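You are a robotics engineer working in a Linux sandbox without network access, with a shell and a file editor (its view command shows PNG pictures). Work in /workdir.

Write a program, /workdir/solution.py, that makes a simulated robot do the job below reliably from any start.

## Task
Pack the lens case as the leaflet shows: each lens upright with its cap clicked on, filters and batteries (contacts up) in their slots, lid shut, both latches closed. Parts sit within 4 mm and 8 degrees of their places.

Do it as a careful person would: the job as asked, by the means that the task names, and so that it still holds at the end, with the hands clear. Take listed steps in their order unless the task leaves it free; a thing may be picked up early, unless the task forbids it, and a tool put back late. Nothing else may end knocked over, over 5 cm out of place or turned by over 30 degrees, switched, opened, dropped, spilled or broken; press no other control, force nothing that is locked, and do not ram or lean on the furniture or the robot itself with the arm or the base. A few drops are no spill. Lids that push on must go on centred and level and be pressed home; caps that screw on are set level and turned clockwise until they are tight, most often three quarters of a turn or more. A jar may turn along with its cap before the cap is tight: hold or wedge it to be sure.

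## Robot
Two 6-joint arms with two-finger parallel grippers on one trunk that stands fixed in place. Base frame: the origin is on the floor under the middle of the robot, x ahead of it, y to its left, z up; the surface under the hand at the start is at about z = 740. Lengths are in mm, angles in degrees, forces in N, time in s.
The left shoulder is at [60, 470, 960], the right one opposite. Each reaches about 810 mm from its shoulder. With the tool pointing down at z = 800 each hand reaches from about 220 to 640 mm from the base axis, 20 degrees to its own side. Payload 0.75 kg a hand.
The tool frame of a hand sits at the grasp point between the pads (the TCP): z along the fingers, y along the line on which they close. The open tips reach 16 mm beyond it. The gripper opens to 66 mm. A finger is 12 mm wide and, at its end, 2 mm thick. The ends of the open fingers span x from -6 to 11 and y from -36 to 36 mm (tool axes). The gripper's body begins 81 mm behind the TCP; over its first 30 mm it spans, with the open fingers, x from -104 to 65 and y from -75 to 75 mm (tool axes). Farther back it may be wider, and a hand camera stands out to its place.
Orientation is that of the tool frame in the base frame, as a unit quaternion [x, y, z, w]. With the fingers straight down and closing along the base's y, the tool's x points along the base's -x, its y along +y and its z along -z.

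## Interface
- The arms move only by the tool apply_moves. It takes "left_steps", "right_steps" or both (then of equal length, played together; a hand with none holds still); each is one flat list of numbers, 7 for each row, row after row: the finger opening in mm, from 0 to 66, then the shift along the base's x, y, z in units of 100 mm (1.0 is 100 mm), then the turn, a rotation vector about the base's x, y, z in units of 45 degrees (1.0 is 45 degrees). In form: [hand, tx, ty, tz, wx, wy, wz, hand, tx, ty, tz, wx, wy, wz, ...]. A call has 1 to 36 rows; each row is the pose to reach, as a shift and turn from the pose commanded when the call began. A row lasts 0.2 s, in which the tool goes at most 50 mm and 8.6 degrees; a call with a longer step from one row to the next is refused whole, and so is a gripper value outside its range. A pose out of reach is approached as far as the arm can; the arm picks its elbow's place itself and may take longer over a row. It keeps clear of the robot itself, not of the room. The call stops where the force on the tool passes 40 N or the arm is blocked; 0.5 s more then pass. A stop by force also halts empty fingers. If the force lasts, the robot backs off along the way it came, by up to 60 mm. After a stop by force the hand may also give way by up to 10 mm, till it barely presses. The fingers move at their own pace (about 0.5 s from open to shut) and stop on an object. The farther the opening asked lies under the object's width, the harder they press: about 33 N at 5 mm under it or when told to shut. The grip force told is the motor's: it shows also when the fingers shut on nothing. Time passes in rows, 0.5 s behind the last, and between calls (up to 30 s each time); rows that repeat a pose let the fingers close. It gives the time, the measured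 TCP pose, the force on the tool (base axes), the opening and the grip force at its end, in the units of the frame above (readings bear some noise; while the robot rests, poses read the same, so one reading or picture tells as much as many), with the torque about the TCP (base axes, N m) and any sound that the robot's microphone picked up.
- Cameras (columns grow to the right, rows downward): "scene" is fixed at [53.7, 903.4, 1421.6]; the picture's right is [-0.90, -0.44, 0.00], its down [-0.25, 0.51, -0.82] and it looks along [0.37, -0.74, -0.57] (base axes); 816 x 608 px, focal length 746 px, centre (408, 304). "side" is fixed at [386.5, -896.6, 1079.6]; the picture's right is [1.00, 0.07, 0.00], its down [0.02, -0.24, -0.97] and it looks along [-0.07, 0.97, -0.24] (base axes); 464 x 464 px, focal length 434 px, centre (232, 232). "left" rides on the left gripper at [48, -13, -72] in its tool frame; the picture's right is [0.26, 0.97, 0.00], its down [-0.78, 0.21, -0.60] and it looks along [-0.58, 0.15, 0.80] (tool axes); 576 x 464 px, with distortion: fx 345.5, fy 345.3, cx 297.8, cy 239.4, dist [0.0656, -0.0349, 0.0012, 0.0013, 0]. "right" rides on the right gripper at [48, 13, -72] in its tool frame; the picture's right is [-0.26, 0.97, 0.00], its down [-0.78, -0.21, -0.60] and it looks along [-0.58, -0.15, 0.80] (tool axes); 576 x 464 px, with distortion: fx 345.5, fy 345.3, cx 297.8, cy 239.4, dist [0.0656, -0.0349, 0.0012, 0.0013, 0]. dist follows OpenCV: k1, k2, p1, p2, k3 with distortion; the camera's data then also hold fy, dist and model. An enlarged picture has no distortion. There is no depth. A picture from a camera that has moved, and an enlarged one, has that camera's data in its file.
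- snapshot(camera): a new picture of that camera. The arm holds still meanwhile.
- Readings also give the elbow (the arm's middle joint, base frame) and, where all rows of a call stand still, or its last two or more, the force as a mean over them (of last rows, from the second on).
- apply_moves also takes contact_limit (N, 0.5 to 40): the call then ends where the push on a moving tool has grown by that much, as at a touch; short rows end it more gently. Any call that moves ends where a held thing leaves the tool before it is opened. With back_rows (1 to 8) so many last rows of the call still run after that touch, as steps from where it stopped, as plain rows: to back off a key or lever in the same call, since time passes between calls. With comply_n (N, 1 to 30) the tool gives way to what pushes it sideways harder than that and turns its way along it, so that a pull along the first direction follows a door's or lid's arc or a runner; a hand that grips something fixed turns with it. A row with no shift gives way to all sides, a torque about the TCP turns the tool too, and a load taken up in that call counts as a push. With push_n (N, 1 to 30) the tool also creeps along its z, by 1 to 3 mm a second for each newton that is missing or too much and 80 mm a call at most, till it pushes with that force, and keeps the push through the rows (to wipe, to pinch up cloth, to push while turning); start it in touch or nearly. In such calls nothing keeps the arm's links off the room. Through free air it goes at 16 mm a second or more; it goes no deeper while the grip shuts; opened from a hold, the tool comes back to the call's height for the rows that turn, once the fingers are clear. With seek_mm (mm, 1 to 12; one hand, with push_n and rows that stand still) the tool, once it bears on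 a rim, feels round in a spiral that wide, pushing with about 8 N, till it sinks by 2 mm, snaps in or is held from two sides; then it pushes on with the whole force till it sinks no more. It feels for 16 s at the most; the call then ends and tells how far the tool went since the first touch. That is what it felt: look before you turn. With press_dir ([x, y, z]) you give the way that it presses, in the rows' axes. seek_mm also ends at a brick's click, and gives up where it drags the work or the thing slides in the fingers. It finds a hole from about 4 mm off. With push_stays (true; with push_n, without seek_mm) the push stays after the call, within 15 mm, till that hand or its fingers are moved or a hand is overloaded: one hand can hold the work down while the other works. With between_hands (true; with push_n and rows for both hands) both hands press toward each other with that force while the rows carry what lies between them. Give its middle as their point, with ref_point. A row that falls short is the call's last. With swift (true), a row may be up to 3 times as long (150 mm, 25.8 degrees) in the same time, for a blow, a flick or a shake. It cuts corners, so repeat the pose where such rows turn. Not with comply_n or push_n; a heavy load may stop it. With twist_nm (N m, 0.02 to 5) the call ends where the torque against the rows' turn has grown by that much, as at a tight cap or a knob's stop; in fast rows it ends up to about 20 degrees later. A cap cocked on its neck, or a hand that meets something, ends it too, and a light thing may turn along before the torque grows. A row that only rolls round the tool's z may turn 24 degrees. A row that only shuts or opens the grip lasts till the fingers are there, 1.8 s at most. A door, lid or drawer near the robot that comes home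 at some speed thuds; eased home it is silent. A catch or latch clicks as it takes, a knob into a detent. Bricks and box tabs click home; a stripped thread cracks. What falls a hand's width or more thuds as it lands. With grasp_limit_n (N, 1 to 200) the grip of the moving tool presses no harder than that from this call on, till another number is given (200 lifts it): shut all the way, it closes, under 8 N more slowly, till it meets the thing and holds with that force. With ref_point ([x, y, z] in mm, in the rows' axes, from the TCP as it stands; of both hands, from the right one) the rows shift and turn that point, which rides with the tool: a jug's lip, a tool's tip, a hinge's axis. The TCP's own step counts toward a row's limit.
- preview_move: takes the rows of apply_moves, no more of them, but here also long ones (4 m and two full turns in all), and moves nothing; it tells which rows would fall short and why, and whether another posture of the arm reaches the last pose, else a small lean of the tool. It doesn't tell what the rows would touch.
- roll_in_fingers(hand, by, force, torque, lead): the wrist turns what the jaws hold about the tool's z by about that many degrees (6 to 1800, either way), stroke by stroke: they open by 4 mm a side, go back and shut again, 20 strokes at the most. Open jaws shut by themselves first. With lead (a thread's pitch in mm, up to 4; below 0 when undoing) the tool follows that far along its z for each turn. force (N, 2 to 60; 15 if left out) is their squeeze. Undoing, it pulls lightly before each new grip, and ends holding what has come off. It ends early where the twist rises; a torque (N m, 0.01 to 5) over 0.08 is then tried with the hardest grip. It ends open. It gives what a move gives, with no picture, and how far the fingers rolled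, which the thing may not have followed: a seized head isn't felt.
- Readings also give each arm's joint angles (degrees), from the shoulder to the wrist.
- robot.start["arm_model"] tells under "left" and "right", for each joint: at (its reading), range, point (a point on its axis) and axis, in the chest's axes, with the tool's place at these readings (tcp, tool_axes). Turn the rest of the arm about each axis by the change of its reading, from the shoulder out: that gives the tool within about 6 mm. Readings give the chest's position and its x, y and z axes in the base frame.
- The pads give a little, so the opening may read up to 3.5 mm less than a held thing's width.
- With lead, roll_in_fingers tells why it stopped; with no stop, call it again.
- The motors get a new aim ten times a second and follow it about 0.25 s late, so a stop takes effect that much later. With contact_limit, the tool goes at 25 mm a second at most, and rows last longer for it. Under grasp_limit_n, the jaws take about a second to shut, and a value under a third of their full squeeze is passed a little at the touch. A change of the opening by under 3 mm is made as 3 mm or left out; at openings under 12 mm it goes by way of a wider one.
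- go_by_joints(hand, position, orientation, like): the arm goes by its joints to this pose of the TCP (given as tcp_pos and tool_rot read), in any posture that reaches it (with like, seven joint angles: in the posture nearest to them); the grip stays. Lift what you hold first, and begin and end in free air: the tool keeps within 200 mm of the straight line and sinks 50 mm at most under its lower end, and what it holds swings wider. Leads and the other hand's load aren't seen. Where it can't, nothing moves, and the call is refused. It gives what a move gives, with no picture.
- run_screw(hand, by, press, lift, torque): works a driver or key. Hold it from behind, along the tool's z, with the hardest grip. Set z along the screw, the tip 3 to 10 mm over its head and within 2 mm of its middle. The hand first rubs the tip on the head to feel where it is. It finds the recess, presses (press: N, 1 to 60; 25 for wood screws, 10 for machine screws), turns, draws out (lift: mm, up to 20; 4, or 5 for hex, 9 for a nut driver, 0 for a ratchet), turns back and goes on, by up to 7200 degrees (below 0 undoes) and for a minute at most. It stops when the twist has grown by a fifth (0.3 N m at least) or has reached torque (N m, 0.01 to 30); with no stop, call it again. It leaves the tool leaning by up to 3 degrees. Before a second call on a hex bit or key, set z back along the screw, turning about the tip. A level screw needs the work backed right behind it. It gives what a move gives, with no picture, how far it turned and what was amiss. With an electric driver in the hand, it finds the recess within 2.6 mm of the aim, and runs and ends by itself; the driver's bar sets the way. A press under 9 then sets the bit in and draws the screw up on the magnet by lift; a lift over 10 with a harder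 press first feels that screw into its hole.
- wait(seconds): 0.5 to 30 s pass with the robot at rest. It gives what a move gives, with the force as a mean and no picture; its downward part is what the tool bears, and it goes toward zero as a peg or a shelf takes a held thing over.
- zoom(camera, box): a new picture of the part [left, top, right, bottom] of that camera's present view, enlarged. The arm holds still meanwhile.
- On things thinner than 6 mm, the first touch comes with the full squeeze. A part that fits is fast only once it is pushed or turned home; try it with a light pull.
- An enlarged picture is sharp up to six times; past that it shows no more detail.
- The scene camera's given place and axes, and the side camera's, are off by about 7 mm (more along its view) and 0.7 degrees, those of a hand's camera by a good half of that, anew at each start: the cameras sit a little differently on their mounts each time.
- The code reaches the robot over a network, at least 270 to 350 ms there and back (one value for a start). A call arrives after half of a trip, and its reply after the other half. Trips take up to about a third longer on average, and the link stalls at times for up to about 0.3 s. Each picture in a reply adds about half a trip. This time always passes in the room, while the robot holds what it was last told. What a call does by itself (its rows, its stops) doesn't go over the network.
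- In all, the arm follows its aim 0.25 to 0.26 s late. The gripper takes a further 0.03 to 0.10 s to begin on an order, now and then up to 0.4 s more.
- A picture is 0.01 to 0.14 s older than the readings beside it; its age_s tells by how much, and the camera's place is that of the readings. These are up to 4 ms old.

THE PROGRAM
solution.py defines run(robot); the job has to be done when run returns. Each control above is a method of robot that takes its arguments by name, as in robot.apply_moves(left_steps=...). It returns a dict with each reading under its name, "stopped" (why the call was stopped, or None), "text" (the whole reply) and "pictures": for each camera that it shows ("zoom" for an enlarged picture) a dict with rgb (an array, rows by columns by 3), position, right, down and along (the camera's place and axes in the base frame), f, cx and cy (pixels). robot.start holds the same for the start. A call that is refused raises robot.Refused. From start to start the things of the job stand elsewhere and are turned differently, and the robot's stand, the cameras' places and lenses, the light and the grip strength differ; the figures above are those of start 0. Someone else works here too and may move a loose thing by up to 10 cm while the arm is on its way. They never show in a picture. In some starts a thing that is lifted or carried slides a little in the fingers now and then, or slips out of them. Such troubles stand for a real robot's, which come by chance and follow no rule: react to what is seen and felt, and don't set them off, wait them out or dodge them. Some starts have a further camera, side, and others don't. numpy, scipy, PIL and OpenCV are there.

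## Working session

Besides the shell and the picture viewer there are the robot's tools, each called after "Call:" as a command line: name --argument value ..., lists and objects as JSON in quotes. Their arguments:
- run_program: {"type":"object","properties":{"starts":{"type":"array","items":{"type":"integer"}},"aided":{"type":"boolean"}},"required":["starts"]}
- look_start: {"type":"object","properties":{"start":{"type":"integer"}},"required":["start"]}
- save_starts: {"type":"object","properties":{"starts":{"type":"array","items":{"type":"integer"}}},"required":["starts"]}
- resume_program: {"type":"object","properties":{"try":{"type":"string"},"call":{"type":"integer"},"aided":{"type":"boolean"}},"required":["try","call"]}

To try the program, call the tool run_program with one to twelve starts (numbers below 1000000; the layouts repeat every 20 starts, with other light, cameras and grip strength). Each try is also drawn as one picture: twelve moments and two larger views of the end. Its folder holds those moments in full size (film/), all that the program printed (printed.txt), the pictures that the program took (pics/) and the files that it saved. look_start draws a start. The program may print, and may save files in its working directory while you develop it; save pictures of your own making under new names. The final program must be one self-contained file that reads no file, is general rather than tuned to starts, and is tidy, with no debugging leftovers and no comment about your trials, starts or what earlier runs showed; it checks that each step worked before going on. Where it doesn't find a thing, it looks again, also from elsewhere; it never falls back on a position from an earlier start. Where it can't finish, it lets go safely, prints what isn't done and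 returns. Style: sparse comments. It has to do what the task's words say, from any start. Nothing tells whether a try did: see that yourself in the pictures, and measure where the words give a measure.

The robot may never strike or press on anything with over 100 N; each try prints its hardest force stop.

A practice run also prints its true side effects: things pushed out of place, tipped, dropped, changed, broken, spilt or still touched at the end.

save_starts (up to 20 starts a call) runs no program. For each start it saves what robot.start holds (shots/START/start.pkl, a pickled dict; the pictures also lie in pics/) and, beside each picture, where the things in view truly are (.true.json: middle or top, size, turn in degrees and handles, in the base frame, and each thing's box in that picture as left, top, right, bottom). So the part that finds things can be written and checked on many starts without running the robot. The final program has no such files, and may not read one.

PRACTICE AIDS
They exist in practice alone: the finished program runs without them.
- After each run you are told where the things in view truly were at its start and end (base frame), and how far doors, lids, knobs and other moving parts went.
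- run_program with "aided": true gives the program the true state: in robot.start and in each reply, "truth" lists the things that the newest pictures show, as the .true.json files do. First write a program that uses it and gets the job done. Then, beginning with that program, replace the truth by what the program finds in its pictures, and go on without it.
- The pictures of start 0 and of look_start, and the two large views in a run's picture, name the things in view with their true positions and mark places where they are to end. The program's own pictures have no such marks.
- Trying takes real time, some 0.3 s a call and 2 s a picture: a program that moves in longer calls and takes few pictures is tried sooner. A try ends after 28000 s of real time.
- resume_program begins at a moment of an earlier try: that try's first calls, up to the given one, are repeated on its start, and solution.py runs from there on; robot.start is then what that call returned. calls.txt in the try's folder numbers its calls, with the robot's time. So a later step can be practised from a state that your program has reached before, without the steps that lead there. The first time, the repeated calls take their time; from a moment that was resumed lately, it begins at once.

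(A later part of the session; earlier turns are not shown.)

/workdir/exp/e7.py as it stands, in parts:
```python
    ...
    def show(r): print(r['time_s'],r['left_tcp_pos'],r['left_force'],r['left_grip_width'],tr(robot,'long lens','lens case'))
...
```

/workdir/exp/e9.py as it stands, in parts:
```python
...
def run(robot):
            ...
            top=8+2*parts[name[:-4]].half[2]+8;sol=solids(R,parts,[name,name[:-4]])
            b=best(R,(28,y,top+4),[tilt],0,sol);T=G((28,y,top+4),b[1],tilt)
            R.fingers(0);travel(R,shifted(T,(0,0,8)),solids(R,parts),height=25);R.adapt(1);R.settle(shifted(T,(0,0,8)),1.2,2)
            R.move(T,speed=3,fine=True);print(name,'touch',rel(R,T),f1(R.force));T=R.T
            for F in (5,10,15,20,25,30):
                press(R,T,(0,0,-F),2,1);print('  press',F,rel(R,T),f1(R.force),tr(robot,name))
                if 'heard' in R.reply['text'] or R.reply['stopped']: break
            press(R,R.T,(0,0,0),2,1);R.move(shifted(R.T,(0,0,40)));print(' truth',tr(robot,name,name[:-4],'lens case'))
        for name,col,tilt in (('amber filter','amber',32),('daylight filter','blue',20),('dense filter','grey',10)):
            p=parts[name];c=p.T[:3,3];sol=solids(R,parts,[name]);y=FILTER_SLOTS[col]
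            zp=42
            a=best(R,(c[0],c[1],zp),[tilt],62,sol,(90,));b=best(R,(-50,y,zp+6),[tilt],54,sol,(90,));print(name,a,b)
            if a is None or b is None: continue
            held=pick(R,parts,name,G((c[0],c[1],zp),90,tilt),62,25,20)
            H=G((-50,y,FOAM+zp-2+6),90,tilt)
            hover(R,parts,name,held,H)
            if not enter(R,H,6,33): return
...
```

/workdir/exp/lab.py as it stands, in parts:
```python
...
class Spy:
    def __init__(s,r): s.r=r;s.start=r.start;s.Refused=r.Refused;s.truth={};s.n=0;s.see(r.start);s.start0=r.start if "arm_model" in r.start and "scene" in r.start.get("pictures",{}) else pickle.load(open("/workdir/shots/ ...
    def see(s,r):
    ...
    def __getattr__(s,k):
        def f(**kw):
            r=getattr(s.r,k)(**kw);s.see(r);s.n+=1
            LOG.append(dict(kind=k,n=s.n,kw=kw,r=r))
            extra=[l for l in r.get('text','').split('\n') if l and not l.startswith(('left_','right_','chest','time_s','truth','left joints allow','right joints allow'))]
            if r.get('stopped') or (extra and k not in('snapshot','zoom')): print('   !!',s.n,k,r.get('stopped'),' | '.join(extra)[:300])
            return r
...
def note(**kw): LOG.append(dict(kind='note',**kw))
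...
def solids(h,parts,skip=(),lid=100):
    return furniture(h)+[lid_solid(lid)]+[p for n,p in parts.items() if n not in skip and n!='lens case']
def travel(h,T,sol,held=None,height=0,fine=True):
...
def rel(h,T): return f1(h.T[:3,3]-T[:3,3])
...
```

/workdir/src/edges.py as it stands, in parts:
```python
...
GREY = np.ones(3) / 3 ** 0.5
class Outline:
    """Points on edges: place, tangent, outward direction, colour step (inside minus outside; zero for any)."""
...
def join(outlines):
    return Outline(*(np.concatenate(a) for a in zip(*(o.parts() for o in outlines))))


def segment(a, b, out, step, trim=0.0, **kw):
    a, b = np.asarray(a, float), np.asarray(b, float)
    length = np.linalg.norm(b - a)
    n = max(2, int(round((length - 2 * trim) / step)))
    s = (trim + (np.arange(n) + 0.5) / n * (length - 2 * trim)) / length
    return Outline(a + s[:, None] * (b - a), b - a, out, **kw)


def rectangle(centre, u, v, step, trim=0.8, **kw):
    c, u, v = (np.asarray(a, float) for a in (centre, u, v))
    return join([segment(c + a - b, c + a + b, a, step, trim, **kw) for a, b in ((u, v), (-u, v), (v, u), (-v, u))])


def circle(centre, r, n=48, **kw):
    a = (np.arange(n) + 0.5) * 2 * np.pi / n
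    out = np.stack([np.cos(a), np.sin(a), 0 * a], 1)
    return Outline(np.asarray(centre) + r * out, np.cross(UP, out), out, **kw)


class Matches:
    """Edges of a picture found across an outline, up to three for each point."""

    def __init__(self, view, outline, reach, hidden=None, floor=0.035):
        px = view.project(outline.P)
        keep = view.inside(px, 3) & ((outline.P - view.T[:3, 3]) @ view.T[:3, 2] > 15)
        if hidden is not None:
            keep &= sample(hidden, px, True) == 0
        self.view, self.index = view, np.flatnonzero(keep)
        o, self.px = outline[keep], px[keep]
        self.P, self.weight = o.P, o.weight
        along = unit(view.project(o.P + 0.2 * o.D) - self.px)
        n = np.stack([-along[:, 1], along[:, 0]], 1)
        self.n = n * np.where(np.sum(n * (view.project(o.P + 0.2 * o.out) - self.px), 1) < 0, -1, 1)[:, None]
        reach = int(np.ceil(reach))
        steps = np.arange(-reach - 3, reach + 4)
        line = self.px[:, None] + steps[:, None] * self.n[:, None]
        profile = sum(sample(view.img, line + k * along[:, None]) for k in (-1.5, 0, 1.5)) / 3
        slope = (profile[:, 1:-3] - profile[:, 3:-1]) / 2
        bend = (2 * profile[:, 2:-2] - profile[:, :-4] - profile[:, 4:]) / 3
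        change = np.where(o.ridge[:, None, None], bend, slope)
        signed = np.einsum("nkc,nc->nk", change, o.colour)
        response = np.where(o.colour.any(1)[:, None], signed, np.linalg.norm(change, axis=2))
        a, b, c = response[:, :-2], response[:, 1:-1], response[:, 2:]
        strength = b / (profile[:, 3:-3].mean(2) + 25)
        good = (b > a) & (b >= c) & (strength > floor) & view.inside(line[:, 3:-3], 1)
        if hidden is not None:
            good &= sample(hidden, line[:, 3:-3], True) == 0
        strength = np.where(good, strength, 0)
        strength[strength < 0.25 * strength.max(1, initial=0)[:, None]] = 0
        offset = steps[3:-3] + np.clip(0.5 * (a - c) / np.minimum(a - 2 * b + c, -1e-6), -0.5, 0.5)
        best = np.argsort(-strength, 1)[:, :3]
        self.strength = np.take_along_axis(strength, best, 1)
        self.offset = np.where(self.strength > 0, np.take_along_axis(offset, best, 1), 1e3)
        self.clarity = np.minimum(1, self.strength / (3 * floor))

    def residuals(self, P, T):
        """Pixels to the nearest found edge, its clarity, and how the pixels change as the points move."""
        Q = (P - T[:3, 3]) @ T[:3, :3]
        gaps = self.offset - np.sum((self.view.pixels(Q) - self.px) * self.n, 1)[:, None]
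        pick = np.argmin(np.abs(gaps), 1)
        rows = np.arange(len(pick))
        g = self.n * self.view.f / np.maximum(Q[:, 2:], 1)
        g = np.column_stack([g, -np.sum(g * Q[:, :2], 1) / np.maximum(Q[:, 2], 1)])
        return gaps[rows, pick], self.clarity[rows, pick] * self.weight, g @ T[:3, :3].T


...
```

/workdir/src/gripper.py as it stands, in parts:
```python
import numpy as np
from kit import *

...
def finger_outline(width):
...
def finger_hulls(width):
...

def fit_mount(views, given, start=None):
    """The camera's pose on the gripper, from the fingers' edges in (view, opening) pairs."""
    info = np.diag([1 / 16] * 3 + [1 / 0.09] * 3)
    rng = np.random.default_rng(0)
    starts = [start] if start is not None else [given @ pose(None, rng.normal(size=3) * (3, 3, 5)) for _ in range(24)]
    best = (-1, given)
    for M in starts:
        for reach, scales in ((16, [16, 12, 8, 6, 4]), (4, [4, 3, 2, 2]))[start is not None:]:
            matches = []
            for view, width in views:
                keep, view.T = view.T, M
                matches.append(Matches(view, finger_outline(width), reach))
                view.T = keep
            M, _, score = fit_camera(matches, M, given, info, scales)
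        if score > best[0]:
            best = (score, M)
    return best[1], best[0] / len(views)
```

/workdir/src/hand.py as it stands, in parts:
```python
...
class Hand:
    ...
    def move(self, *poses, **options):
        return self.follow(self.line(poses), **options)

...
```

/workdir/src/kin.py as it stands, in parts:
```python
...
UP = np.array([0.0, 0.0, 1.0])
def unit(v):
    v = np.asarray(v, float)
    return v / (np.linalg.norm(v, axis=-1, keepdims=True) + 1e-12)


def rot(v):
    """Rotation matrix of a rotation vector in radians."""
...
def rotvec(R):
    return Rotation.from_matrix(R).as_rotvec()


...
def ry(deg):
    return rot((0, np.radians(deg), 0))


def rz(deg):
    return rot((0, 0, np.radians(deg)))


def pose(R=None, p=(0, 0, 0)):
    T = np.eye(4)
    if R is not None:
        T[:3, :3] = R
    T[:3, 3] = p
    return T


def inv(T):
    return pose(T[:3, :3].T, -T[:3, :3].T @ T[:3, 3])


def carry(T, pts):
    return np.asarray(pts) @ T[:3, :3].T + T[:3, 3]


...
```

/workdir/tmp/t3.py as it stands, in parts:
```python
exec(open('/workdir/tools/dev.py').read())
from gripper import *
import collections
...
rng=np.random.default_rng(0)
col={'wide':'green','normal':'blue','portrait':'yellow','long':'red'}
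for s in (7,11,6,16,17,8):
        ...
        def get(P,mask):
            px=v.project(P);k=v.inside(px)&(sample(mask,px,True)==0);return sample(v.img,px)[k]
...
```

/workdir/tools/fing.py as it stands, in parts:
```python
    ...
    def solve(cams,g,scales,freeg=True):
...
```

```bash
cd /workdir; mkdir -p old; cp -r src old/src1
cat > src/view.py <<'EOF'
import cv2
import numpy as np
from kin import *


class View:
    """One picture, freed of its lens's distortion; T is the camera's pose, blind marks pixels of no use."""

    def __init__(self, pic):
        self.h, self.w = pic["rgb"].shape[:2]
        self.f = np.array([pic["f"], pic.get("fy", pic["f"])])
        self.c = np.array([pic["cx"], pic["cy"]]) - 0.5
        K = np.array([[self.f[0], 0, self.c[0]], [0, self.f[1], self.c[1]], [0, 0, 1]])
        source = cv2.initUndistortRectifyMap(K, np.array(pic.get("dist", np.zeros(5))), None, K, (self.w, self.h),
                                             cv2.CV_32FC2)[0]
        rgb = cv2.remap(np.float32(pic["rgb"]), source, None, cv2.INTER_CUBIC, borderMode=cv2.BORDER_REPLICATE)
        self.img = cv2.GaussianBlur(np.maximum(rgb, 0), (0, 0), 0.7)
        self.blind = np.uint8(~self.inside(source, 0))
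        axes = np.array([pic["right"], pic["down"], pic["along"]]).T
        self.read = pose(Rotation.from_matrix(axes).as_matrix(), pic["position"])
        self.T = self.read.copy()

    @property
    def eye(self):
        return self.T[:3, 3]

    def pixels(self, P):
        return np.clip(P[..., :2] / np.maximum(P[..., 2:], 1e-3), -9, 9) * self.f + self.c

    def project(self, pts, T=None):
        T = self.T if T is None else T
        return self.pixels((np.asarray(pts, float) - T[:3, 3]) @ T[:3, :3])

    def on_plane(self, px, z):
        d = np.column_stack([(px - self.c) / self.f, np.ones(len(px))]) @ self.T[:3, :3].T
        return self.eye + d * ((z - self.eye[2]) / np.minimum(d[:, 2:], -1e-3))

    def inside(self, px, margin=2):
        return (px[..., 0] > margin) & (px[..., 0] < self.w - 1 - margin) & \
               (px[..., 1] > margin) & (px[..., 1] < self.h - 1 - margin)

    def sees(self, pts, solids=()):
        px = self.project(pts)
        seen = self.inside(px, 3) & (sample(self.blind, px, True) == 0)
        for solid in solids:
            seen[seen] = ~solid.hides(self.eye, pts[seen])
        return seen

    def cover(self, clouds, grow=0):
        """Pixels that are blind or lie behind the convex hulls of clouds of points."""
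        mask = np.zeros((self.h, self.w), np.uint8)
        for pts in clouds:
            Q = (pts - self.eye) @ self.T[:3, :3]
            Q = Q[Q[:, 2] > 4]
            if len(Q) > 2:
                cv2.fillConvexPoly(mask, cv2.convexHull(np.round(self.pixels(Q)).astype(np.int32)), 1)
        return self.blind | cv2.dilate(mask, np.ones((2 * grow + 1,) * 2, np.uint8))


def sample(img, px, nearest=False):
    flat = np.float32(px).reshape(-1, 2)
    n = len(flat)
    padded = np.zeros((n // 512 * 512 + 512, 2), np.float32)
    padded[:n] = flat
    out = cv2.remap(img, padded.reshape(-1, 512, 2), None, cv2.INTER_NEAREST if nearest else cv2.INTER_LINEAR,
                    borderMode=cv2.BORDER_REPLICATE)
    return out.reshape((-1,) + img.shape[2:])[:n].reshape(px.shape[:-1] + img.shape[2:])
EOF
python3 - <<'EOF'
s=open('/workdir/src/edges.py').read()
a=s.index('class Matches:')
s=s[:a]+'''class Matches:
    """Edges of a picture found across the outline of a body at pose B, up to three for each point."""
    FLOOR = 0.035

    def __init__(self, view, outline, reach, B=np.eye(4), hidden=None):
        hidden = view.blind if hidden is None else hidden
        px = view.project(carry(B, outline.P))
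        keep = view.inside(px, 3) & (sample(hidden, px, True) == 0)
        o = outline[keep].moved(B)
        self.view, self.P, self.px, self.weight = view, outline.P[keep], px[keep], o.weight
        along = unit(view.project(o.P + 0.2 * o.D) - self.px)
        n = np.stack([-along[:, 1], along[:, 0]], 1)
        self.n = n * np.where(np.sum(n * (view.project(o.P + 0.2 * o.out) - self.px), 1) < 0, -1, 1)[:, None]
        reach = int(np.ceil(reach))
        steps = np.arange(-reach - 3, reach + 4)
        line = self.px[:, None] + steps[:, None] * self.n[:, None]
        profile = sum(sample(view.img, line + k * along[:, None]) for k in (-1.5, 0, 1.5)) / 3
        slope = (profile[:, 1:-3] - profile[:, 3:-1]) / 2
        bend = (2 * profile[:, 2:-2] - profile[:, :-4] - profile[:, 4:]) / 3
        change = np.where(o.ridge[:, None, None], bend, slope)
        signed = np.einsum("nkc,nc->nk", change, o.colour)
        response = np.where(o.colour.any(1)[:, None], signed, np.linalg.norm(change, axis=2))
        a, b, c = response[:, :-2], response[:, 1:-1], response[:, 2:]
        strength = b / (profile[:, 3:-3].mean(2) + 25)
        good = (b > a) & (b >= c) & (strength > self.FLOOR) & view.inside(line[:, 3:-3], 1)
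        strength = np.where(good & (sample(hidden, line[:, 3:-3], True) == 0), strength, 0)
        strength[strength < 0.25 * strength.max(1, initial=0)[:, None]] = 0
        offset = steps[3:-3] + np.clip(0.5 * (a - c) / np.minimum(a - 2 * b + c, -1e-6), -0.5, 0.5)
        best = np.argsort(-strength, 1)[:, :3]
        strength = np.take_along_axis(strength, best, 1)
        self.offset = np.where(strength > 0, np.take_along_axis(offset, best, 1), 1e3)
        self.clarity = np.minimum(1, strength / (3 * self.FLOOR))

    def residuals(self, P, T):
        """Pixels to the nearest found edge, its clarity, and how the pixels change as the points move."""
        Q = (P - T[:3, 3]) @ T[:3, :3]
        gaps = self.offset - np.sum((self.view.pixels(Q) - self.px) * self.n, 1)[:, None]
        pick = np.argmin(np.abs(gaps), 1)
        rows = np.arange(len(pick))
        g = self.n * self.view.f / np.maximum(Q[:, 2:], 1)
        g = np.column_stack([g, -np.sum(g * Q[:, :2], 1) / np.maximum(Q[:, 2], 1)])
        return gaps[rows, pick], self.clarity[rows, pick] * self.weight, g @ T[:3, :3].T


def tukey(r, scale):
    return np.maximum(0, 1 - (r / scale) ** 2) ** 2


def nudged(T, x):
    """Shift by x[:3] mm and turn about the frame's own origin by x[3:] degrees, in world axes."""
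    return pose(rot(np.radians(x[3:])) @ T[:3, :3], T[:3, 3] + x[:3])


def difference(T, T0):
    return np.concatenate([T[:3, 3] - T0[:3, 3], np.degrees(rotvec(T[:3, :3] @ T0[:3, :3].T))])


def fit(links, poses, priors, prior_info, scales):
    """Poses that lay outlines on their edges, with the edges' information matrix and a score for each link.

    A link is (matches, index of its camera's pose, index of its body's pose); None stands for a fixed one.
    """
    poses = list(poses)
    for step, scale in enumerate(list(scales) + [2.0]):
        info, pull, scores = np.zeros_like(prior_info), np.zeros(len(prior_info)), []
        for m, camera, body in links:
            P = m.P if body is None else carry(poses[body], m.P)
            r, w, g = m.residuals(P, m.view.T if camera is None else poses[camera])
            J = np.zeros((len(r), len(pull)))
            for k, sign in ((camera, -1), (body, 1)):
                if k is not None:
                    J[:, 6 * k:6 * k + 6] = sign * np.column_stack([g, np.radians(np.cross(P - poses[k][:3, 3], g))])
            w = w * tukey(r, scale) / max(1.0, scale / 2) ** 2
            info, pull = info + (J.T * w) @ J, pull + (J.T * w) @ r
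            scores.append(float(w.sum()))
        if step == len(scales):
            return poses, info, scores
        off = np.concatenate([difference(T, prior) for T, prior in zip(poses, priors)])
        x = np.linalg.solve(info + prior_info, pull - prior_info @ off)
        poses = [nudged(T, dx) for T, dx in zip(poses, x.reshape(-1, 6))]
'''
open('/workdir/src/edges.py','w').write(s)

s=open('/workdir/src/gripper.py').read()
a=s.index('def fit_mount')
s=s[:a]+'''def fit_mount(view, width, given):
    """The camera's pose on the gripper, from the fingers' edges."""
    info = np.diag([1 / 16] * 3 + [1 / 0.09] * 3)
    best = (-1, given)
    for shift in np.random.default_rng(0).normal(size=(24, 3)) * (3, 3, 5):
        view.T = given @ pose(None, shift)
        for reach, scales in ((16, [16, 12, 8, 6, 4]), (4, [4, 3, 2, 2])):
            (view.T,), _, (score,) = fit([(Matches(view, finger_outline(width), reach), 0, None)], [view.T], [given],
                                         info, scales)
        if score > best[0]:
            best = (score, view.T)
    return best[1]
'''
s=s.replace('from kit import *','from shapes import *')
open('/workdir/src/gripper.py','w').write(s)
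EOF
cat > src/shapes.py <<'EOF'
import numpy as np
from edges import *

X, Y = np.eye(3)[:2]


class Solid:
    """A box or a cylinder round its z, by the pose of its middle and its half sizes."""

    def __init__(self, T, half, round_=False):
        self.T, self.half, self.round = T, np.asarray(half, float), round_

    def moved(self, T):
        return Solid(T @ self.T, self.half, self.round)

    def distance(self, pts):
        p = np.abs((pts - self.T[:3, 3]) @ self.T[:3, :3])
        if self.round:
            d = np.stack([np.hypot(p[..., 0], p[..., 1]) - self.half[0], p[..., 2] - self.half[2]], -1)
        else:
            d = p - self.half
        return np.linalg.norm(np.maximum(d, 0), axis=-1) + np.minimum(d.max(-1), 0)

    def hides(self, eye, pts):
        a, d = (eye - self.T[:3, 3]) @ self.T[:3, :3], (pts - eye) @ self.T[:3, :3] + 1e-9
        low, high = (-self.half - a) / d, (self.half - a) / d
        if self.round:
            dd = np.sum(d[:, :2] ** 2, 1)
            middle = -(d[:, :2] @ a[:2]) / dd
            chord = np.sqrt(np.maximum(middle ** 2 - (a[:2] @ a[:2] - self.half[0] ** 2) / dd, 0))
            low[:, :2], high[:, :2] = (middle - chord)[:, None], (middle + chord)[:, None]
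        enter, leave = np.minimum(low, high).max(1), np.maximum(low, high).min(1)
        return (enter < leave) & (leave > 0) & (enter < 0.995)

    def points(self, step=25.0):
        """Points all over the solid's surface."""
        axes = [np.linspace(-h, h, int(np.ceil(2 * h / step)) + 1) for h in self.half]
        if self.round:
            ends = [circle((0, 0, z), r, 12).P for z in axes[2][[0, -1]] for r in np.arange(step / 2, self.half[0], step)]
            P = np.concatenate([circle((0, 0, z), self.half[0], 20).P for z in axes[2]] + ends)
        else:
            P = np.stack(np.meshgrid(*axes), -1).reshape(-1, 3)
            P = P[np.any(np.abs(P) > self.half - 1e-6, 1)]
        return carry(self.T, P)


def block(low, high):
    low, high = np.asarray(low, float), np.asarray(high, float)
    return Solid(pose(None, (low + high) / 2), (high - low) / 2)


class Contour:
    """Edges of a body, each between two faces a and b. Rims show as its silhouette, creases where both faces show."""

    def __init__(self):
        self.pieces = []

    def add(self, outline, a, b=None, rim=False, crease=0.0, bulge=0.0):
        n = len(outline.P)
        faces = [np.broadcast_to(v, (n, 3)) for v in (a, a if b is None else b)]
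        self.pieces.append((outline, *faces, np.full(n, rim), np.full(n, crease), np.full(n, bulge)))
        outlines, *rest = zip(*self.pieces)
        self.all = join(outlines)
        self.a, self.b, self.rim, self.crease, self.bulge = map(np.concatenate, rest)
        return self

    def mark(self, outline, face):
        return self.add(outline, face, crease=1.0)

    def box(self, half, step, bulge=0.0, trim=2.0, crease=0.0, **kw):
        for u, v, w in (np.eye(3), np.eye(3)[[1, 2, 0]], np.eye(3)[[2, 0, 1]]):
            for a, b in ((u, v), (u, -v), (-u, v), (-u, -v)):
                middle = (a + b) * (half - bulge)
                self.add(segment(middle - w * half, middle + w * half, a + b, step, trim, **kw), a, b, True, crease, bulge)
        return self

    def drum(self, r, low, high, n, step):
        for z, end in ((low, -UP), (high, UP)):
            ring = circle((0, 0, z), r, n)
            self.add(ring, end, ring.out, True)
        for z in np.arange(low + step / 2, high - step / 4, step):
            ring = circle((0, 0, z), r, n)
            self.add(Outline(ring.P, UP, ring.out), ring.out @ rz(180 / n), ring.out @ rz(-180 / n), True)
        return self

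    def seen_from(self, eye):
        o = self.all
        ray = unit(eye - o.P)
        a, b = np.sum(self.a * ray, 1), np.sum(self.b * ray, 1)
        rim = self.rim & (a * b < 0)
        across = unit(np.cross(o.D, ray))
        across *= np.sign(np.sum(across * (self.a + self.b), 1))[:, None]
        out = np.where(rim[:, None], across, o.out)
        weight = np.where(rim, 1.0, self.crease * (np.minimum(a, b) > 0.22)) * o.weight
        return Outline(o.P + self.bulge[:, None] * out, o.D, out, o.colour, o.ridge, weight)[weight > 0]
EOF
cat > src/kit.py <<'EOF'
import cv2
import numpy as np
from scipy.linalg import block_diag
from gripper import *

# The world frame is the mat's: its origin lies under the middle of the case as first seen, x points to the hinge.
TABLE, RACK, FLOOR, FOAM, RIM, LID = -11.0, 14.0, 8.0, 40.0, 45.0, 45.0
CASE = np.array([90.0, 145.0])
MAT = np.array([[-123.3, -397.9], [163.3, 397.9]])
HINGE = np.array([92.0, 0.0, RIM])
LID_OPEN, LATCH_OPEN = 100.0, 75.0
LATCHES = {"left": 85.0, "right": -85.0}
LENS_HOLES = {"green": (103.0, 23.0), "blue": (41.0, 25.5), "yellow": (-27.0, 28.0), "red": (-101.0, 30.5)}
FILTER_SLOTS = {"amber": 112.0, "blue": 70.0, "grey": 28.0}
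BATTERY_SLOTS = (-40.0, -100.0)
RACK_SLOTS = (-215.0, -265.0, -315.0)
LENS_ROW, TAG_ROW, SLOT_ROW, RACK_ROW = 28.0, 71.0, -50.0, -75.0
TINT = {"green": (-1, 1, -1), "blue": (-1, 0, 2), "yellow": (2, 1, -1), "red": (2, -1, -1), "amber": (2, 0.5, -1),
        "grey": (1, 1, 1)}
RACK_SOLID = block((-107, -337, 0), (-43, -193, RACK))
FOAM_SOLID = block((*-CASE, 0), (*CASE, FOAM))
LID_SOLID = block((-182, -145, 0), (-2, 145, LID))
LATCH_SOLID = block((-2, -15, 0), (2, 15, 45))


def lid_pose(angle):
    return pose(ry(angle), HINGE)


def latch_pose(side, angle):
    return pose(ry(-angle), (-98, LATCHES[side], 23))


def kit_outlines():
    holes, marks, mat = [], [], []
    for colour, (y, r) in LENS_HOLES.items():
        holes.append(circle((LENS_ROW, y, FOAM), r, 44, colour=-GREY))
        marks.append(rectangle((TAG_ROW, y, FOAM + 0.1), 5.05 * X, 12.05 * Y, 2.5, colour=TINT[colour]))
    for colour, y in FILTER_SLOTS.items():
        holes.append(rectangle((SLOT_ROW, y, FOAM), 25.9 * X, 4.5 * Y, 4, colour=-GREY))
        marks.append(rectangle((SLOT_ROW, y - 14, FOAM + 0.1), 13.05 * X, 5.05 * Y, 2.5, colour=TINT[colour]))
    for y in BATTERY_SLOTS:
        holes.append(rectangle((SLOT_ROW, y, FOAM), 20 * X, 11.5 * Y, 4, colour=-GREY))
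    rim = rectangle((0, 0, 44.4), 86.3 * X, 141.3 * Y, 5, 14, colour=np.negative(TINT["yellow"]), weight=0.4)
    for x in np.linspace(-108.1, 148.1, 14):
        mat.append(segment((x, -377.9, 0), (x, 377.9, 0), X, 9, colour=GREY, ridge=True, weight=0.6))
    for y in np.linspace(-377.9, 377.9, 39):
        mat.append(segment((-108.1, y, 0), (148.1, y, 0), Y, 9, colour=GREY, ridge=True, weight=0.6))
    middle, half = MAT.mean(0), (MAT[1] - MAT[0]) / 2
    mat.append(rectangle((*middle, 0), half[0] * X, half[1] * Y, 6, 3, colour=(-1, 0.6, 1), weight=0.5))
    return join(holes), join(marks + [rim]), join(mat)


HOLES, MARKS, MAT_LINES = kit_outlines()


def case_outline(eye):
    """The edges in the open case that can show from a place in its frame."""
    ray = eye - HOLES.P
    return join([HOLES[np.sum(ray * HOLES.out, 1) < -0.08 * ray[:, 2]], MARKS])


def track(view, cov, case, case_spread, solids, case_open):
    """Corrects view.T and the case's pose by their edges; gives that pose, the camera's information and two scores."""
    priors = [view.T, case]
    prior_info = block_diag(np.linalg.inv(cov), np.diag((case_spread * np.array([1, 1, 0.01, 0.01, 0.01, 0.3])) ** -2))
    draws = np.random.default_rng(0).multivariate_normal(np.zeros(6), cov, 60)
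    probe = view.on_plane(view.c + np.array([[0, 0], [-150, -120], [150, -120]]), 0)
    spread = np.sqrt(np.mean([(view.project(probe, nudged(view.T, d)) - view.project(probe)) ** 2 for d in draws[:20]]))
    reach = min(12, 4 + 2.5 * spread + 3 * case_spread)
    clouds = [s.points(60) for s in solids]
    hidden = [view.cover(clouds + [block((*-CASE, 0), (*CASE, RIM)).moved(case).points(60)], 4), view.cover(clouds, 3)]
    outlines = [MAT_LINES[view.inside(view.project(MAT_LINES.P), -5 * spread)]]
    if case_open:
        outlines.append(case_outline(carry(inv(case), view.eye)))
    best = None
    for k in range(int(np.clip((spread / 2) ** 2, 1, 60))):
        poses = [nudged(priors[0], draws[k] * (k > 0)), case]
        for every, far, scales in ((2, reach, np.geomspace(reach, 3, 6)), (1, 4, [3, 2, 1.5, 1.5])):
            view.T = poses[0]
            links = [(Matches(view, o[::every], far, B, mask), 0, body)
                     for o, B, mask, body in zip(outlines, (np.eye(4), poses[1]), hidden, (None, 1))]
            poses, info, scores = fit(links, poses, priors, prior_info, scales)
        off = np.concatenate([difference(*pair) for pair in zip(poses, priors)])
        merit = sum(scores) - off @ prior_info @ off / 2
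        if best is None or merit > best[0]:
            best = (merit, poses, info, scores + [0.0])
    _, (view.T, case), info, scores = best
    camera_info = info[:6, :6] - info[:6, 6:] @ np.linalg.solve((info + prior_info)[6:, 6:], info[6:, :6])
    return case, camera_info, scores[0], scores[1]


def find_case(view, height):
    """The case's pose in the frame of view.T from its row of four colour tags, or None; height is the mat's."""
    hue, sat, value = cv2.split(cv2.cvtColor(cv2.GaussianBlur(view.img, (0, 0), 0.7) / 255, cv2.COLOR_RGB2HSV))
    masks = {"green": (hue > 80) & (hue < 165) & (sat > 0.27), "blue": (hue > 200) & (hue < 250) & (sat > 0.27),
             "yellow": (hue > 26) & (hue < 60) & (sat > 0.55), "red": ((hue < 13) | (hue > 340)) & (sat > 0.55)}
    spots = {}
    for colour, mask in masks.items():
        _, _, stats, middles = cv2.connectedComponentsWithStats(np.uint8(mask & (value > 0.1)))
        P = view.on_plane(middles, height + FOAM)
        area = stats[:, 4] * (np.linalg.norm(P - view.eye, axis=1) / view.f[0]) ** 2
        spots[colour] = P[(area > 100) & (area < 600)] @ np.array([1, 1j, 0])
    tags = {colour: TAG_ROW + 1j * y for colour, (y, _) in LENS_HOLES.items()}
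    best = (2.0, None)
    for a, b in (("green", "red"), ("green", "yellow"), ("blue", "red")):
        for pa in spots[a]:
            for pb in spots[b]:
                k = (pb - pa) / (tags[b] - tags[a])
                origin = pa - k * tags[a]
                misses = [np.abs(spots[c] - origin - k * tags[c]).min(initial=99) for c in tags]
                score = sum(max(0, 1 - miss / 8) for miss in misses)
                if 0.8 < abs(k) < 1.25 and score > best[0]:
                    best = (score, (k, origin))
    if best[1] is None:
        return None
    k, origin = best[1]
    on_foam = view.eye + (np.array([origin.real, origin.imag, height + FOAM]) - view.eye) / abs(k)
    return pose(rz(np.degrees(np.angle(k))), on_foam - FOAM * UP)
EOF
sed -i 's/^from gripper import \*/from kit import */' src/calib.py
cat > src/parts.py <<'EOF'
import numpy as np
from calib import *

# Colours as (log red/green, log blue/green, log brightness) against the mat's: middle and spread.
COLOURS = {"black": [((0.2, -0.1, -0.85), (0.06, 0.07, 0.33)), ((0.04, -0.02, -1.5), (0.12, 0.12, 0.42))],
           "green": [((-0.3, -0.42, -0.45), (0.13, 0.11, 0.45))], "blue": [((-0.1, 0.29, -0.25), (0.09, 0.1, 0.45))],
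           "yellow": [((0.42, -0.85, -0.1), (0.08, 0.3, 0.4))], "red": [((0.9, -0.15, -0.3), (0.2, 0.08, 0.45))],
           "amber": [((0.7, -0.75, -0.05), (0.14, 0.25, 0.35))], "grey": [((0.19, -0.12, -0.1), (0.05, 0.06, 0.33))],
           "mat": [((0, 0, -0.1), (0.045, 0.045, 0.35))]}
COLOUR_INDEX = {name: k for k, name in enumerate(COLOURS)}
FOAM_COLOUR = (0.18, -0.08, -0.36)


def log_colour(rgb):
    c = np.log(rgb + 2.5)
    return np.stack([c[..., 0] - c[..., 1], c[..., 2] - c[..., 1], np.log(rgb.mean(-1) + 2.5)], -1)


def colour_maps(view, white):
    """For each colour and pixel, at half size and with a border: +1 where it has that colour, -1 where not, 0 unseen."""
    x = log_colour(cv2.resize(view.img, None, fx=0.5, fy=0.5, interpolation=cv2.INTER_AREA)) - np.float32(white)
    near = np.array([np.max([np.exp(-0.5 * np.sum(((x - np.float32(m)) / np.float32(s)) ** 2, -1)) for m, s in blobs], 0)
                     for blobs in COLOURS.values()])
    maps = (2.2 * near / (near + near[-1] + 0.1) - 1) * (1 - view.blind[::2, ::2][:x.shape[0], :x.shape[1]])
    return np.pad(np.float32(maps), ((0, 0), (1, 1), (1, 1)))


class Kind:
    """The shape and the looks of a part; its z points up when it is packed, its x is its thinnest way."""

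    def __init__(self, family, colour, half, body, paint, contour):
        self.family, self.colour, self.half, self.contour = family, colour, np.array(half, float), contour
        self.round = family in ("lens", "cap")
        self.solid = Solid(np.eye(4), half, self.round)
        self.hull = self.solid.points(6)
        P, normals, area = self.skin()
        colours = np.array([COLOUR_INDEX[paint(p, n) or body] for p, n in zip(P, normals)])
        self.body = COLOUR_INDEX[body]
        halo = Contour().drum(half[0], -half[2], half[2], 14, 25) if self.round else Contour().box(self.half, 17)
        self.probes = np.float32(np.vstack([P, halo.all.P + 4.5 * unit(halo.a + halo.b)]))
        self.probe_colours = np.r_[colours, np.full(len(halo.a), self.body)]
        self.facing = np.float32(normals * (area * np.where(colours == self.body, 1, 2.5))[:, None])
        self.halo = np.float32([halo.a, halo.b])

    def skin(self):
        """Points spread over the surface, with their normals and areas."""
        r, h, P, normals, area = self.half[0], self.half[2], [], [], []
        if self.round:
            rows = int(np.ceil(h / 5))
            for z in np.linspace(h - min(9, h / 2), 4 - h, rows) if rows > 2 else [1.5]:
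                ring = circle((0, 0, z), r, 14)
                P, normals, area = P + [ring.P], normals + [ring.out], area + [np.full(14, 0.9 * r * h / rows)]
            for end in (UP, -UP):
                for share, n, part in ((0.2, 3, 0.12), (0.48, 9, 0.26), (0.8, 14, 0.62)):
                    P, normals = P + [circle(end * h, share * r, n).P], normals + [np.tile(end, (n, 1))]
                    area.append(np.full(n, np.pi * r * r * part / n))
        else:
            counts = np.ceil(self.half / 5.5)
            ticks = [((np.arange(n) + 0.5) * 2 / n - 1) * size for n, size in zip(counts, self.half)]
            for k, normal in enumerate(np.vstack([np.eye(3), -np.eye(3)])):
                face = [[normal[j] * self.half[j]] if j == k % 3 else ticks[j] for j in range(3)]
                P.append(np.stack(np.meshgrid(*face), -1).reshape(-1, 3))
                normals.append(np.tile(normal, (len(P[-1]), 1)))
                area.append(np.full(len(P[-1]), np.prod(np.delete(2 * self.half / counts, k % 3))))
        return np.vstack(P), np.vstack(normals), np.concatenate(area)

    def evidence(self, view, R, p):
        """How well a picture's colours bear out poses with turns R and places p (-1 to 1), and the share in sight."""
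        to_eye = np.float32(unit(np.einsum("hij,hi->hj", R, view.eye - p)))
        skin = np.maximum(to_eye @ self.facing.T, 0)
        halo = np.float32((to_eye @ self.halo[0].T) * (to_eye @ self.halo[1].T) < 0)
        weights = np.hstack([0.65 * skin / skin.sum(1, keepdims=True), -0.35 * halo / (halo.sum(1, keepdims=True) + 0.1)])
        C = view.T[:3, :3]
        Q = np.float32(C.T @ R) @ self.probes.T + np.float32((p - view.eye) @ C)[:, :, None]
        depth = np.maximum(Q[:, 2], 1)
        u, v = (np.clip(Q[:, k] / depth * np.float32(view.f[k] / 2) + np.float32(view.c[k] / 2 + 1.25), 0,
                        view.maps.shape[2 - k] - 1).astype(np.int32) for k in (0, 1))
        found = view.maps[self.probe_colours, v, u]
        return np.sum(weights * found, 1), np.sum(np.abs(weights) * (found != 0), 1)


def lens_kind(colour, r, length):
    h = length / 2
    contour = Contour().drum(r - 0.6, -h, h, 48, 4)
    for z, side in ((h - 4, UP), (h - 14, -UP)):
        ring = circle((0, 0, z), r - 0.6, 40)
        contour.mark(Outline(ring.P, ring.D, side, colour=TINT[colour]), ring.out)
    ring = circle((0, 0, 8.5 - h), r - 0.6, 30)
    contour.mark(Outline(ring.P, ring.D, UP, colour=GREY, ridge=True, weight=0.5), ring.out)
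    contour.mark(circle((0, 0, h), r - 3.6, 30, colour=-GREY, weight=0.5), UP)
    contour.mark(circle((0, 0, h - 2.5), r - 6.5, 40), UP)
    return Kind("lens", colour, (r, r, h), "black", lambda p, n: colour if h - 14 < p[2] < h - 4 else None, contour)


def cap_kind(colour, r):
    contour = Contour().drum(r - 0.3, -2.5, 4.5, 48, 9).mark(circle((0, 0, 5.5), 0.62 * r, 48, colour=TINT[colour]), UP)
    return Kind("cap", colour, (r, r, 5.5), "black",
                lambda p, n: colour if n[2] > 0.5 and np.hypot(*p[:2]) < 0.6 * r else None, contour)


def filter_kind(colour):
    half = np.array([3.5, 25, 25])
    return Kind("filter", colour, half, colour, lambda p, n: None, Contour().box(half, 2.5, 0.8, 1, crease=0.6))


def battery_kind():
    half = np.array([10.5, 19, 28])
    contour = Contour().box(half, 2.5, 2.0)
    for y in (-9, -3, 3, 9):
        contour.mark(rectangle((0, y, 28), 4.5 * X, 1.5 * Y, 2.5, 0.4, colour=TINT["yellow"]), UP)
    for face in (X, -X):
        contour.mark(rectangle(10.5 * face + 5 * UP, 15 * Y, 14 * UP, 3, colour=GREY), face)

    def paint(p, n):
        if n[2] > 0.5 and abs(p[1]) < 10:
            return None
        return "grey" if abs(n[0]) > 0.5 and abs(p[1]) < 15 and -9 < p[2] < 19 else None
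    return Kind("battery", "", half, "black", paint, contour)


LENS_SIZES = {"green": (22.0, 50.0), "blue": (24.5, 56.0), "yellow": (27.0, 62.0), "red": (29.5, 68.0)}
KINDS = [lens_kind(colour, *size) for colour, size in LENS_SIZES.items()] \
    + [cap_kind(colour, size[0]) for colour, size in LENS_SIZES.items()] \
    + [filter_kind(colour) for colour in FILTER_SLOTS] + [battery_kind()] * 2


def refit(kind, views, T, cov, solids, reach=8.0, start=None):
    """A part's pose near T from its edges in the views; also the share of them that is matched, and that in sight."""
    info, B = np.linalg.inv(cov), T if start is None else start
    for far, scales in ((reach, np.geomspace(reach, 3, 5)), (4, [3, 2, 1.5, 1.5])):
        links, sight = [], 0.0
        for view in views:
            whole = kind.contour.seen_from(carry(inv(B), view.eye))
            outline = whole[view.sees(carry(B, whole.P), solids)]
            links.append((Matches(view, outline, far, B), None, 0))
            sight += outline.weight.sum() / whole.weight.sum()
        (B,), _, scores = fit(links, [B], [T], info, scales)
    return B, sum(scores) / (sum(m.weight.sum() for m, _, _ in links) + 3), sight
EOF
cat > tools/dev.py <<'EOF'
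import sys,pickle,glob,json,os,time
sys.path[:0]=['/workdir/src','/workdir/tools']
import numpy as np,cv2
np.set_printoptions(precision=2,suppress=True,linewidth=170)
from parts import *
def load(run): return pickle.load(open(glob.glob(f'/workdir/runs/{run}/log.pkl')[0] if not run.endswith('pkl') else run,'rb'))
def views(run):
    log=load(run);out=[];pic=None
    for e in log:
        if e['kind']=='snapshot': pic=list(e['r']['pictures'].values())[0]
        elif e.get('what')=='view':
            v=View(pic);v.T=e['T'];v.note=e;v.tag='';v.name='';v.width=e['width'];v.mount=e['mount'];out.append(v)
            v.blind=v.cover([carry(v.T@inv(v.mount),c) for c in finger_hulls(v.width)],4)
        elif e.get('what') in('survey','close'): out[-1].tag=e['what'];out[-1].name=e.get('name','')
    return out
COL={'wide':'green','normal':'blue','portrait':'yellow','long':'red','amber':'amber','daylight':'blue','dense':'grey','camera':''}
def kind_of(name):
    n=name.split()
    if n[0] not in COL: return None
    return next(k for k in KINDS if k.family==n[-1] and k.colour==COL[n[0]])
def truths(run):
    log=load(run);allp={}
    for e in log:
        for t in (e.get('r') or {}).get('truth',[]):
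            if 'size' in t: allp[(t['name'],round(t['centre'][0]/25),round(t['centre'][1]/25))]=t
    c=[t for t in allp.values() if t['name']=='lens case'][0]['centre'];o=np.array([c[0]+6,c[1],751])
    return [dict(t,p=np.array(t['centre'])-o,kind=kind_of(t['name'])) for t in allp.values() if kind_of(t['name'])]
def sheet(ims,cols,w,out='/workdir/tmp/m.png',rgb=True):
    ims=[np.clip(i,0,255).astype(np.uint8) for i in ims]
    ims=[cv2.resize(np.ascontiguousarray(i),(w,int(w*i.shape[0]/i.shape[1])),interpolation=cv2.INTER_AREA if w<i.shape[1] else cv2.INTER_CUBIC) for i in ims]
    h=max(i.shape[0] for i in ims);rows=(len(ims)+cols-1)//cols;M=np.zeros((rows*h,cols*w,3),np.uint8)
    for k,i in enumerate(ims): M[k//cols*h:k//cols*h+i.shape[0],k%cols*w:k%cols*w+w]=i
    cv2.imwrite(out,M[...,::-1] if rgb else M)
def overlay(v,items,c=None,half=100,z=3,text='',gamma=0.6):
    """items: (kind,T); crop round pixel c"""
    im=(255*(np.clip(v.img,0,255)/255)**gamma).astype(np.uint8)
    if c is None: o=np.zeros(2);im=cv2.resize(im,None,fx=z,fy=z,interpolation=cv2.INTER_CUBIC)
    else:
        c=np.round(c);o=c-half;im=cv2.resize(cv2.getRectSubPix(im,(2*half+1,)*2,tuple(map(float,c))),None,fx=z,fy=z,interpolation=cv2.INTER_CUBIC)
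    for k,T in items:
        P=carry(T,k.contour.seen_from(carry(inv(T),v.eye)).P);ok=v.sees(P)
        for p,g in zip((v.project(P)-o+0.5)*z-0.5,ok): cv2.circle(im,tuple(np.round(p*4).astype(int).tolist()),4,(0,255,255) if g else (255,0,255),-1,cv2.LINE_AA,2)
    cv2.putText(im,text,(2,16),0,0.6,(255,255,0),1)
    return im
EOF
cat > tmp/t4.py <<'EOF'
exec(open('/workdir/tools/dev.py').read())
import collections
# residual of each contour piece at truth-anchored poses
res=collections.defaultdict(list);ims=[];err=collections.defaultdict(list)
for s in (7,11,6,16,17,8):
    run=f'022_start{s}';V=[v for v in views(run) if v.note['score']>60];TT=truths(run)
    for t in TT:
        if t['tilt']: continue
        k=t['kind'];T=pose(rz(t['yaw']),t['p']);T[2,3]=k.half[2]+(2 if k.family=='filter' else 0)
        sol=[Solid(pose(None,u['p']),u['kind'].half if not u['tilt'] else [30]*3,True) if u['kind'].round else Solid(pose(rz(u['yaw']),u['p']),u['kind'].half) for u in TT if u is not t]+[FOAM_SOLID,RACK_SOLID,LID_SOLID.moved(lid_pose(100))]
        vs=[v for v in V if v.sees(t['p'][None],sol)[0]]
        B,q,sight=refit(k,vs,T,np.diag([2,2,.05,.05,.05,3])**2,sol,5)
        err[k.family].append([*difference(B,T)[[0,1,5]],q,sight])
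        for v in vs:
            for j,pc in enumerate(k.contour.pieces):
                c=Contour();c.add(pc[0],pc[1],pc[2],pc[3][0],pc[4][0],pc[5][0])
                o=c.seen_from(carry(inv(B),v.eye));o=o[v.sees(carry(B,o.P),sol)]
                m=Matches(v,o,4,B)
                if not len(m.P): continue
                P=carry(B,m.P);r,w,g=m.residuals(P,v.T)
                o=o[np.array([np.any(np.all(np.isclose(m.P,p),1)) for p in o.P])]
                gl=g@B[:3,:3];rad=unit(m.P*(1,1,0))
                key=(k.family,j if k.family!='lens' else (j if j<2 else j-len(k.contour.pieces) if j>=len(k.contour.pieces)-5 else 2))
                if not k.round and j<12: key=(k.family,0)
                res[key]+=list(np.c_[r,w,np.sum(gl*rad,1),gl[:,2],np.sum(gl*o.out,1),np.full(len(r),k.half[0]),np.sum(gl*o.out,1)*(np.abs(o.out[:,2])>.9)*o.out[:,2]])
        if s==7 or (s==16 and k.family in('lens','battery')):
            v=max(vs,key=lambda v:(v.name==t['name'])+(s==16)*-2*(v.name==t['name'])-np.linalg.norm(v.project(t['p'])-(298,150))/500);ims.append(overlay(v,[(k,B)],v.project(t['p']),80,3,f"{t['name']} {q:.2f}"))
for f,e in err.items(): e=np.array(e);print(f,len(e),'mean',e.mean(0),'sd',e.std(0),'minq',e[:,3].min())
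for key,a in sorted(res.items()):
    a=np.array(a);ok=np.abs(a[:,0])<4
    def rob(J):
        x=np.zeros(J.shape[1])
        for sc in (5,4,3,2,2,2): w=a[ok,1]*tukey(a[ok,0]-J@x,sc);x=np.linalg.solve((J.T*w)@J+np.eye(len(x)),(J.T*w)@a[ok,0])
        return x,np.sqrt(np.sum(w*(a[ok,0]-J@x)**2)/w.sum())
    if key[0] in('lens','cap'): print(key,len(a),'found %.2f'%ok.mean(),'dr,dz,dr/r',*rob(np.c_[a[ok,2],a[ok,3],a[ok,2]*(a[ok,5]-26)]))
    else: print(key,len(a),'found %.2f'%ok.mean(),'dout,dz',*rob(np.c_[a[ok,4],a[ok,3]]))
sheet(ims[:15],5,320)
EOF
python3 tmp/t4.py
```

```text
lens 17 mean [-0.2   0.03 -0.38  0.53  3.57] sd [0.21 0.21 0.74 0.04 1.07] minq 0.4754410233677485
filter 18 mean [0.09 0.26 0.05 0.77 2.98] sd [0.16 0.13 0.49 0.05 0.57] minq 0.6650852919180864
battery 10 mean [-0.02 -0.    0.11  0.81  5.62] sd [0.06 0.09 0.54 0.03 1.55] minq 0.7727373359338725
cap 22 mean [-0.17  0.26  1.47  0.79  4.68] sd [0.22 0.12 3.21 0.15 1.34] minq 0.4268623588479361
('battery', 0) 4761 found 1.00 dout,dz [-0.36 -0.13] 0.40211946025498324
('battery', 12) 540 found 1.00 dout,dz [-0.2   0.01] 0.31629641956350335
('battery', 13) 533 found 1.00 dout,dz [-0.21  0.01] 0.29885919179516157
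('battery', 14) 511 found 1.00 dout,dz [-0.22  0.01] 0.28737617535083265
('battery', 15) 508 found 1.00 dout,dz [-0.2  0. ] 0.32177803010687156
('battery', 16) 535 found 1.00 dout,dz [0.14 0.36] 0.31958042515070384
('battery', 17) 507 found 1.00 dout,dz [0.09 0.47] 0.23158076997564137
('cap', 0) 1864 found 0.99 dr,dz,dr/r [0.28 0.29 0.02] 0.31106769322110944
('cap', 1) 2983 found 1.00 dr,dz,dr/r [ 0.38 -0.39  0.03] 0.35890651893440556
('cap', 2) 180 found 1.00 dr,dz,dr/r [0.57 0.   0.02] 0.3374320720098954
('cap', 3) 5051 found 0.96 dr,dz,dr/r [ 0.05  0.12 -0.  ] 0.20256670988410028
('filter', 0) 5219 found 0.99 dout,dz [-0.16 -0.04] 0.4373422712325251
('lens', -5) 467 found 0.99 dr,dz,dr/r [ 0.75 -0.53  0.02] 0.42957516725604916
('lens', -4) 504 found 0.85 dr,dz,dr/r [ 0.62 -2.    0.1 ] 0.39578131909346775
('lens', -3) 365 found 0.94 dr,dz,dr/r [0.3  0.39 0.02] 0.35355630119830783
('lens', -2) 1705 found 0.96 dr,dz,dr/r [ 0.59 -1.22 -0.02] 0.5294376132605394
('lens', -1) 2323 found 0.99 dr,dz,dr/r [-0.64 -1.31 -0.01] 0.4802970379881111
('lens', 0) 1144 found 1.00 dr,dz,dr/r [0.39 1.87 0.01] 0.4260245498335241
('lens', 1) 1665 found 1.00 dr,dz,dr/r [ 0.31 -0.46 -0.  ] 0.4658426080517899
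('lens', 2) 1603 found 1.00 dr,dz,dr/r [ 0.28 -0.   -0.01] 0.6344483140253979
```

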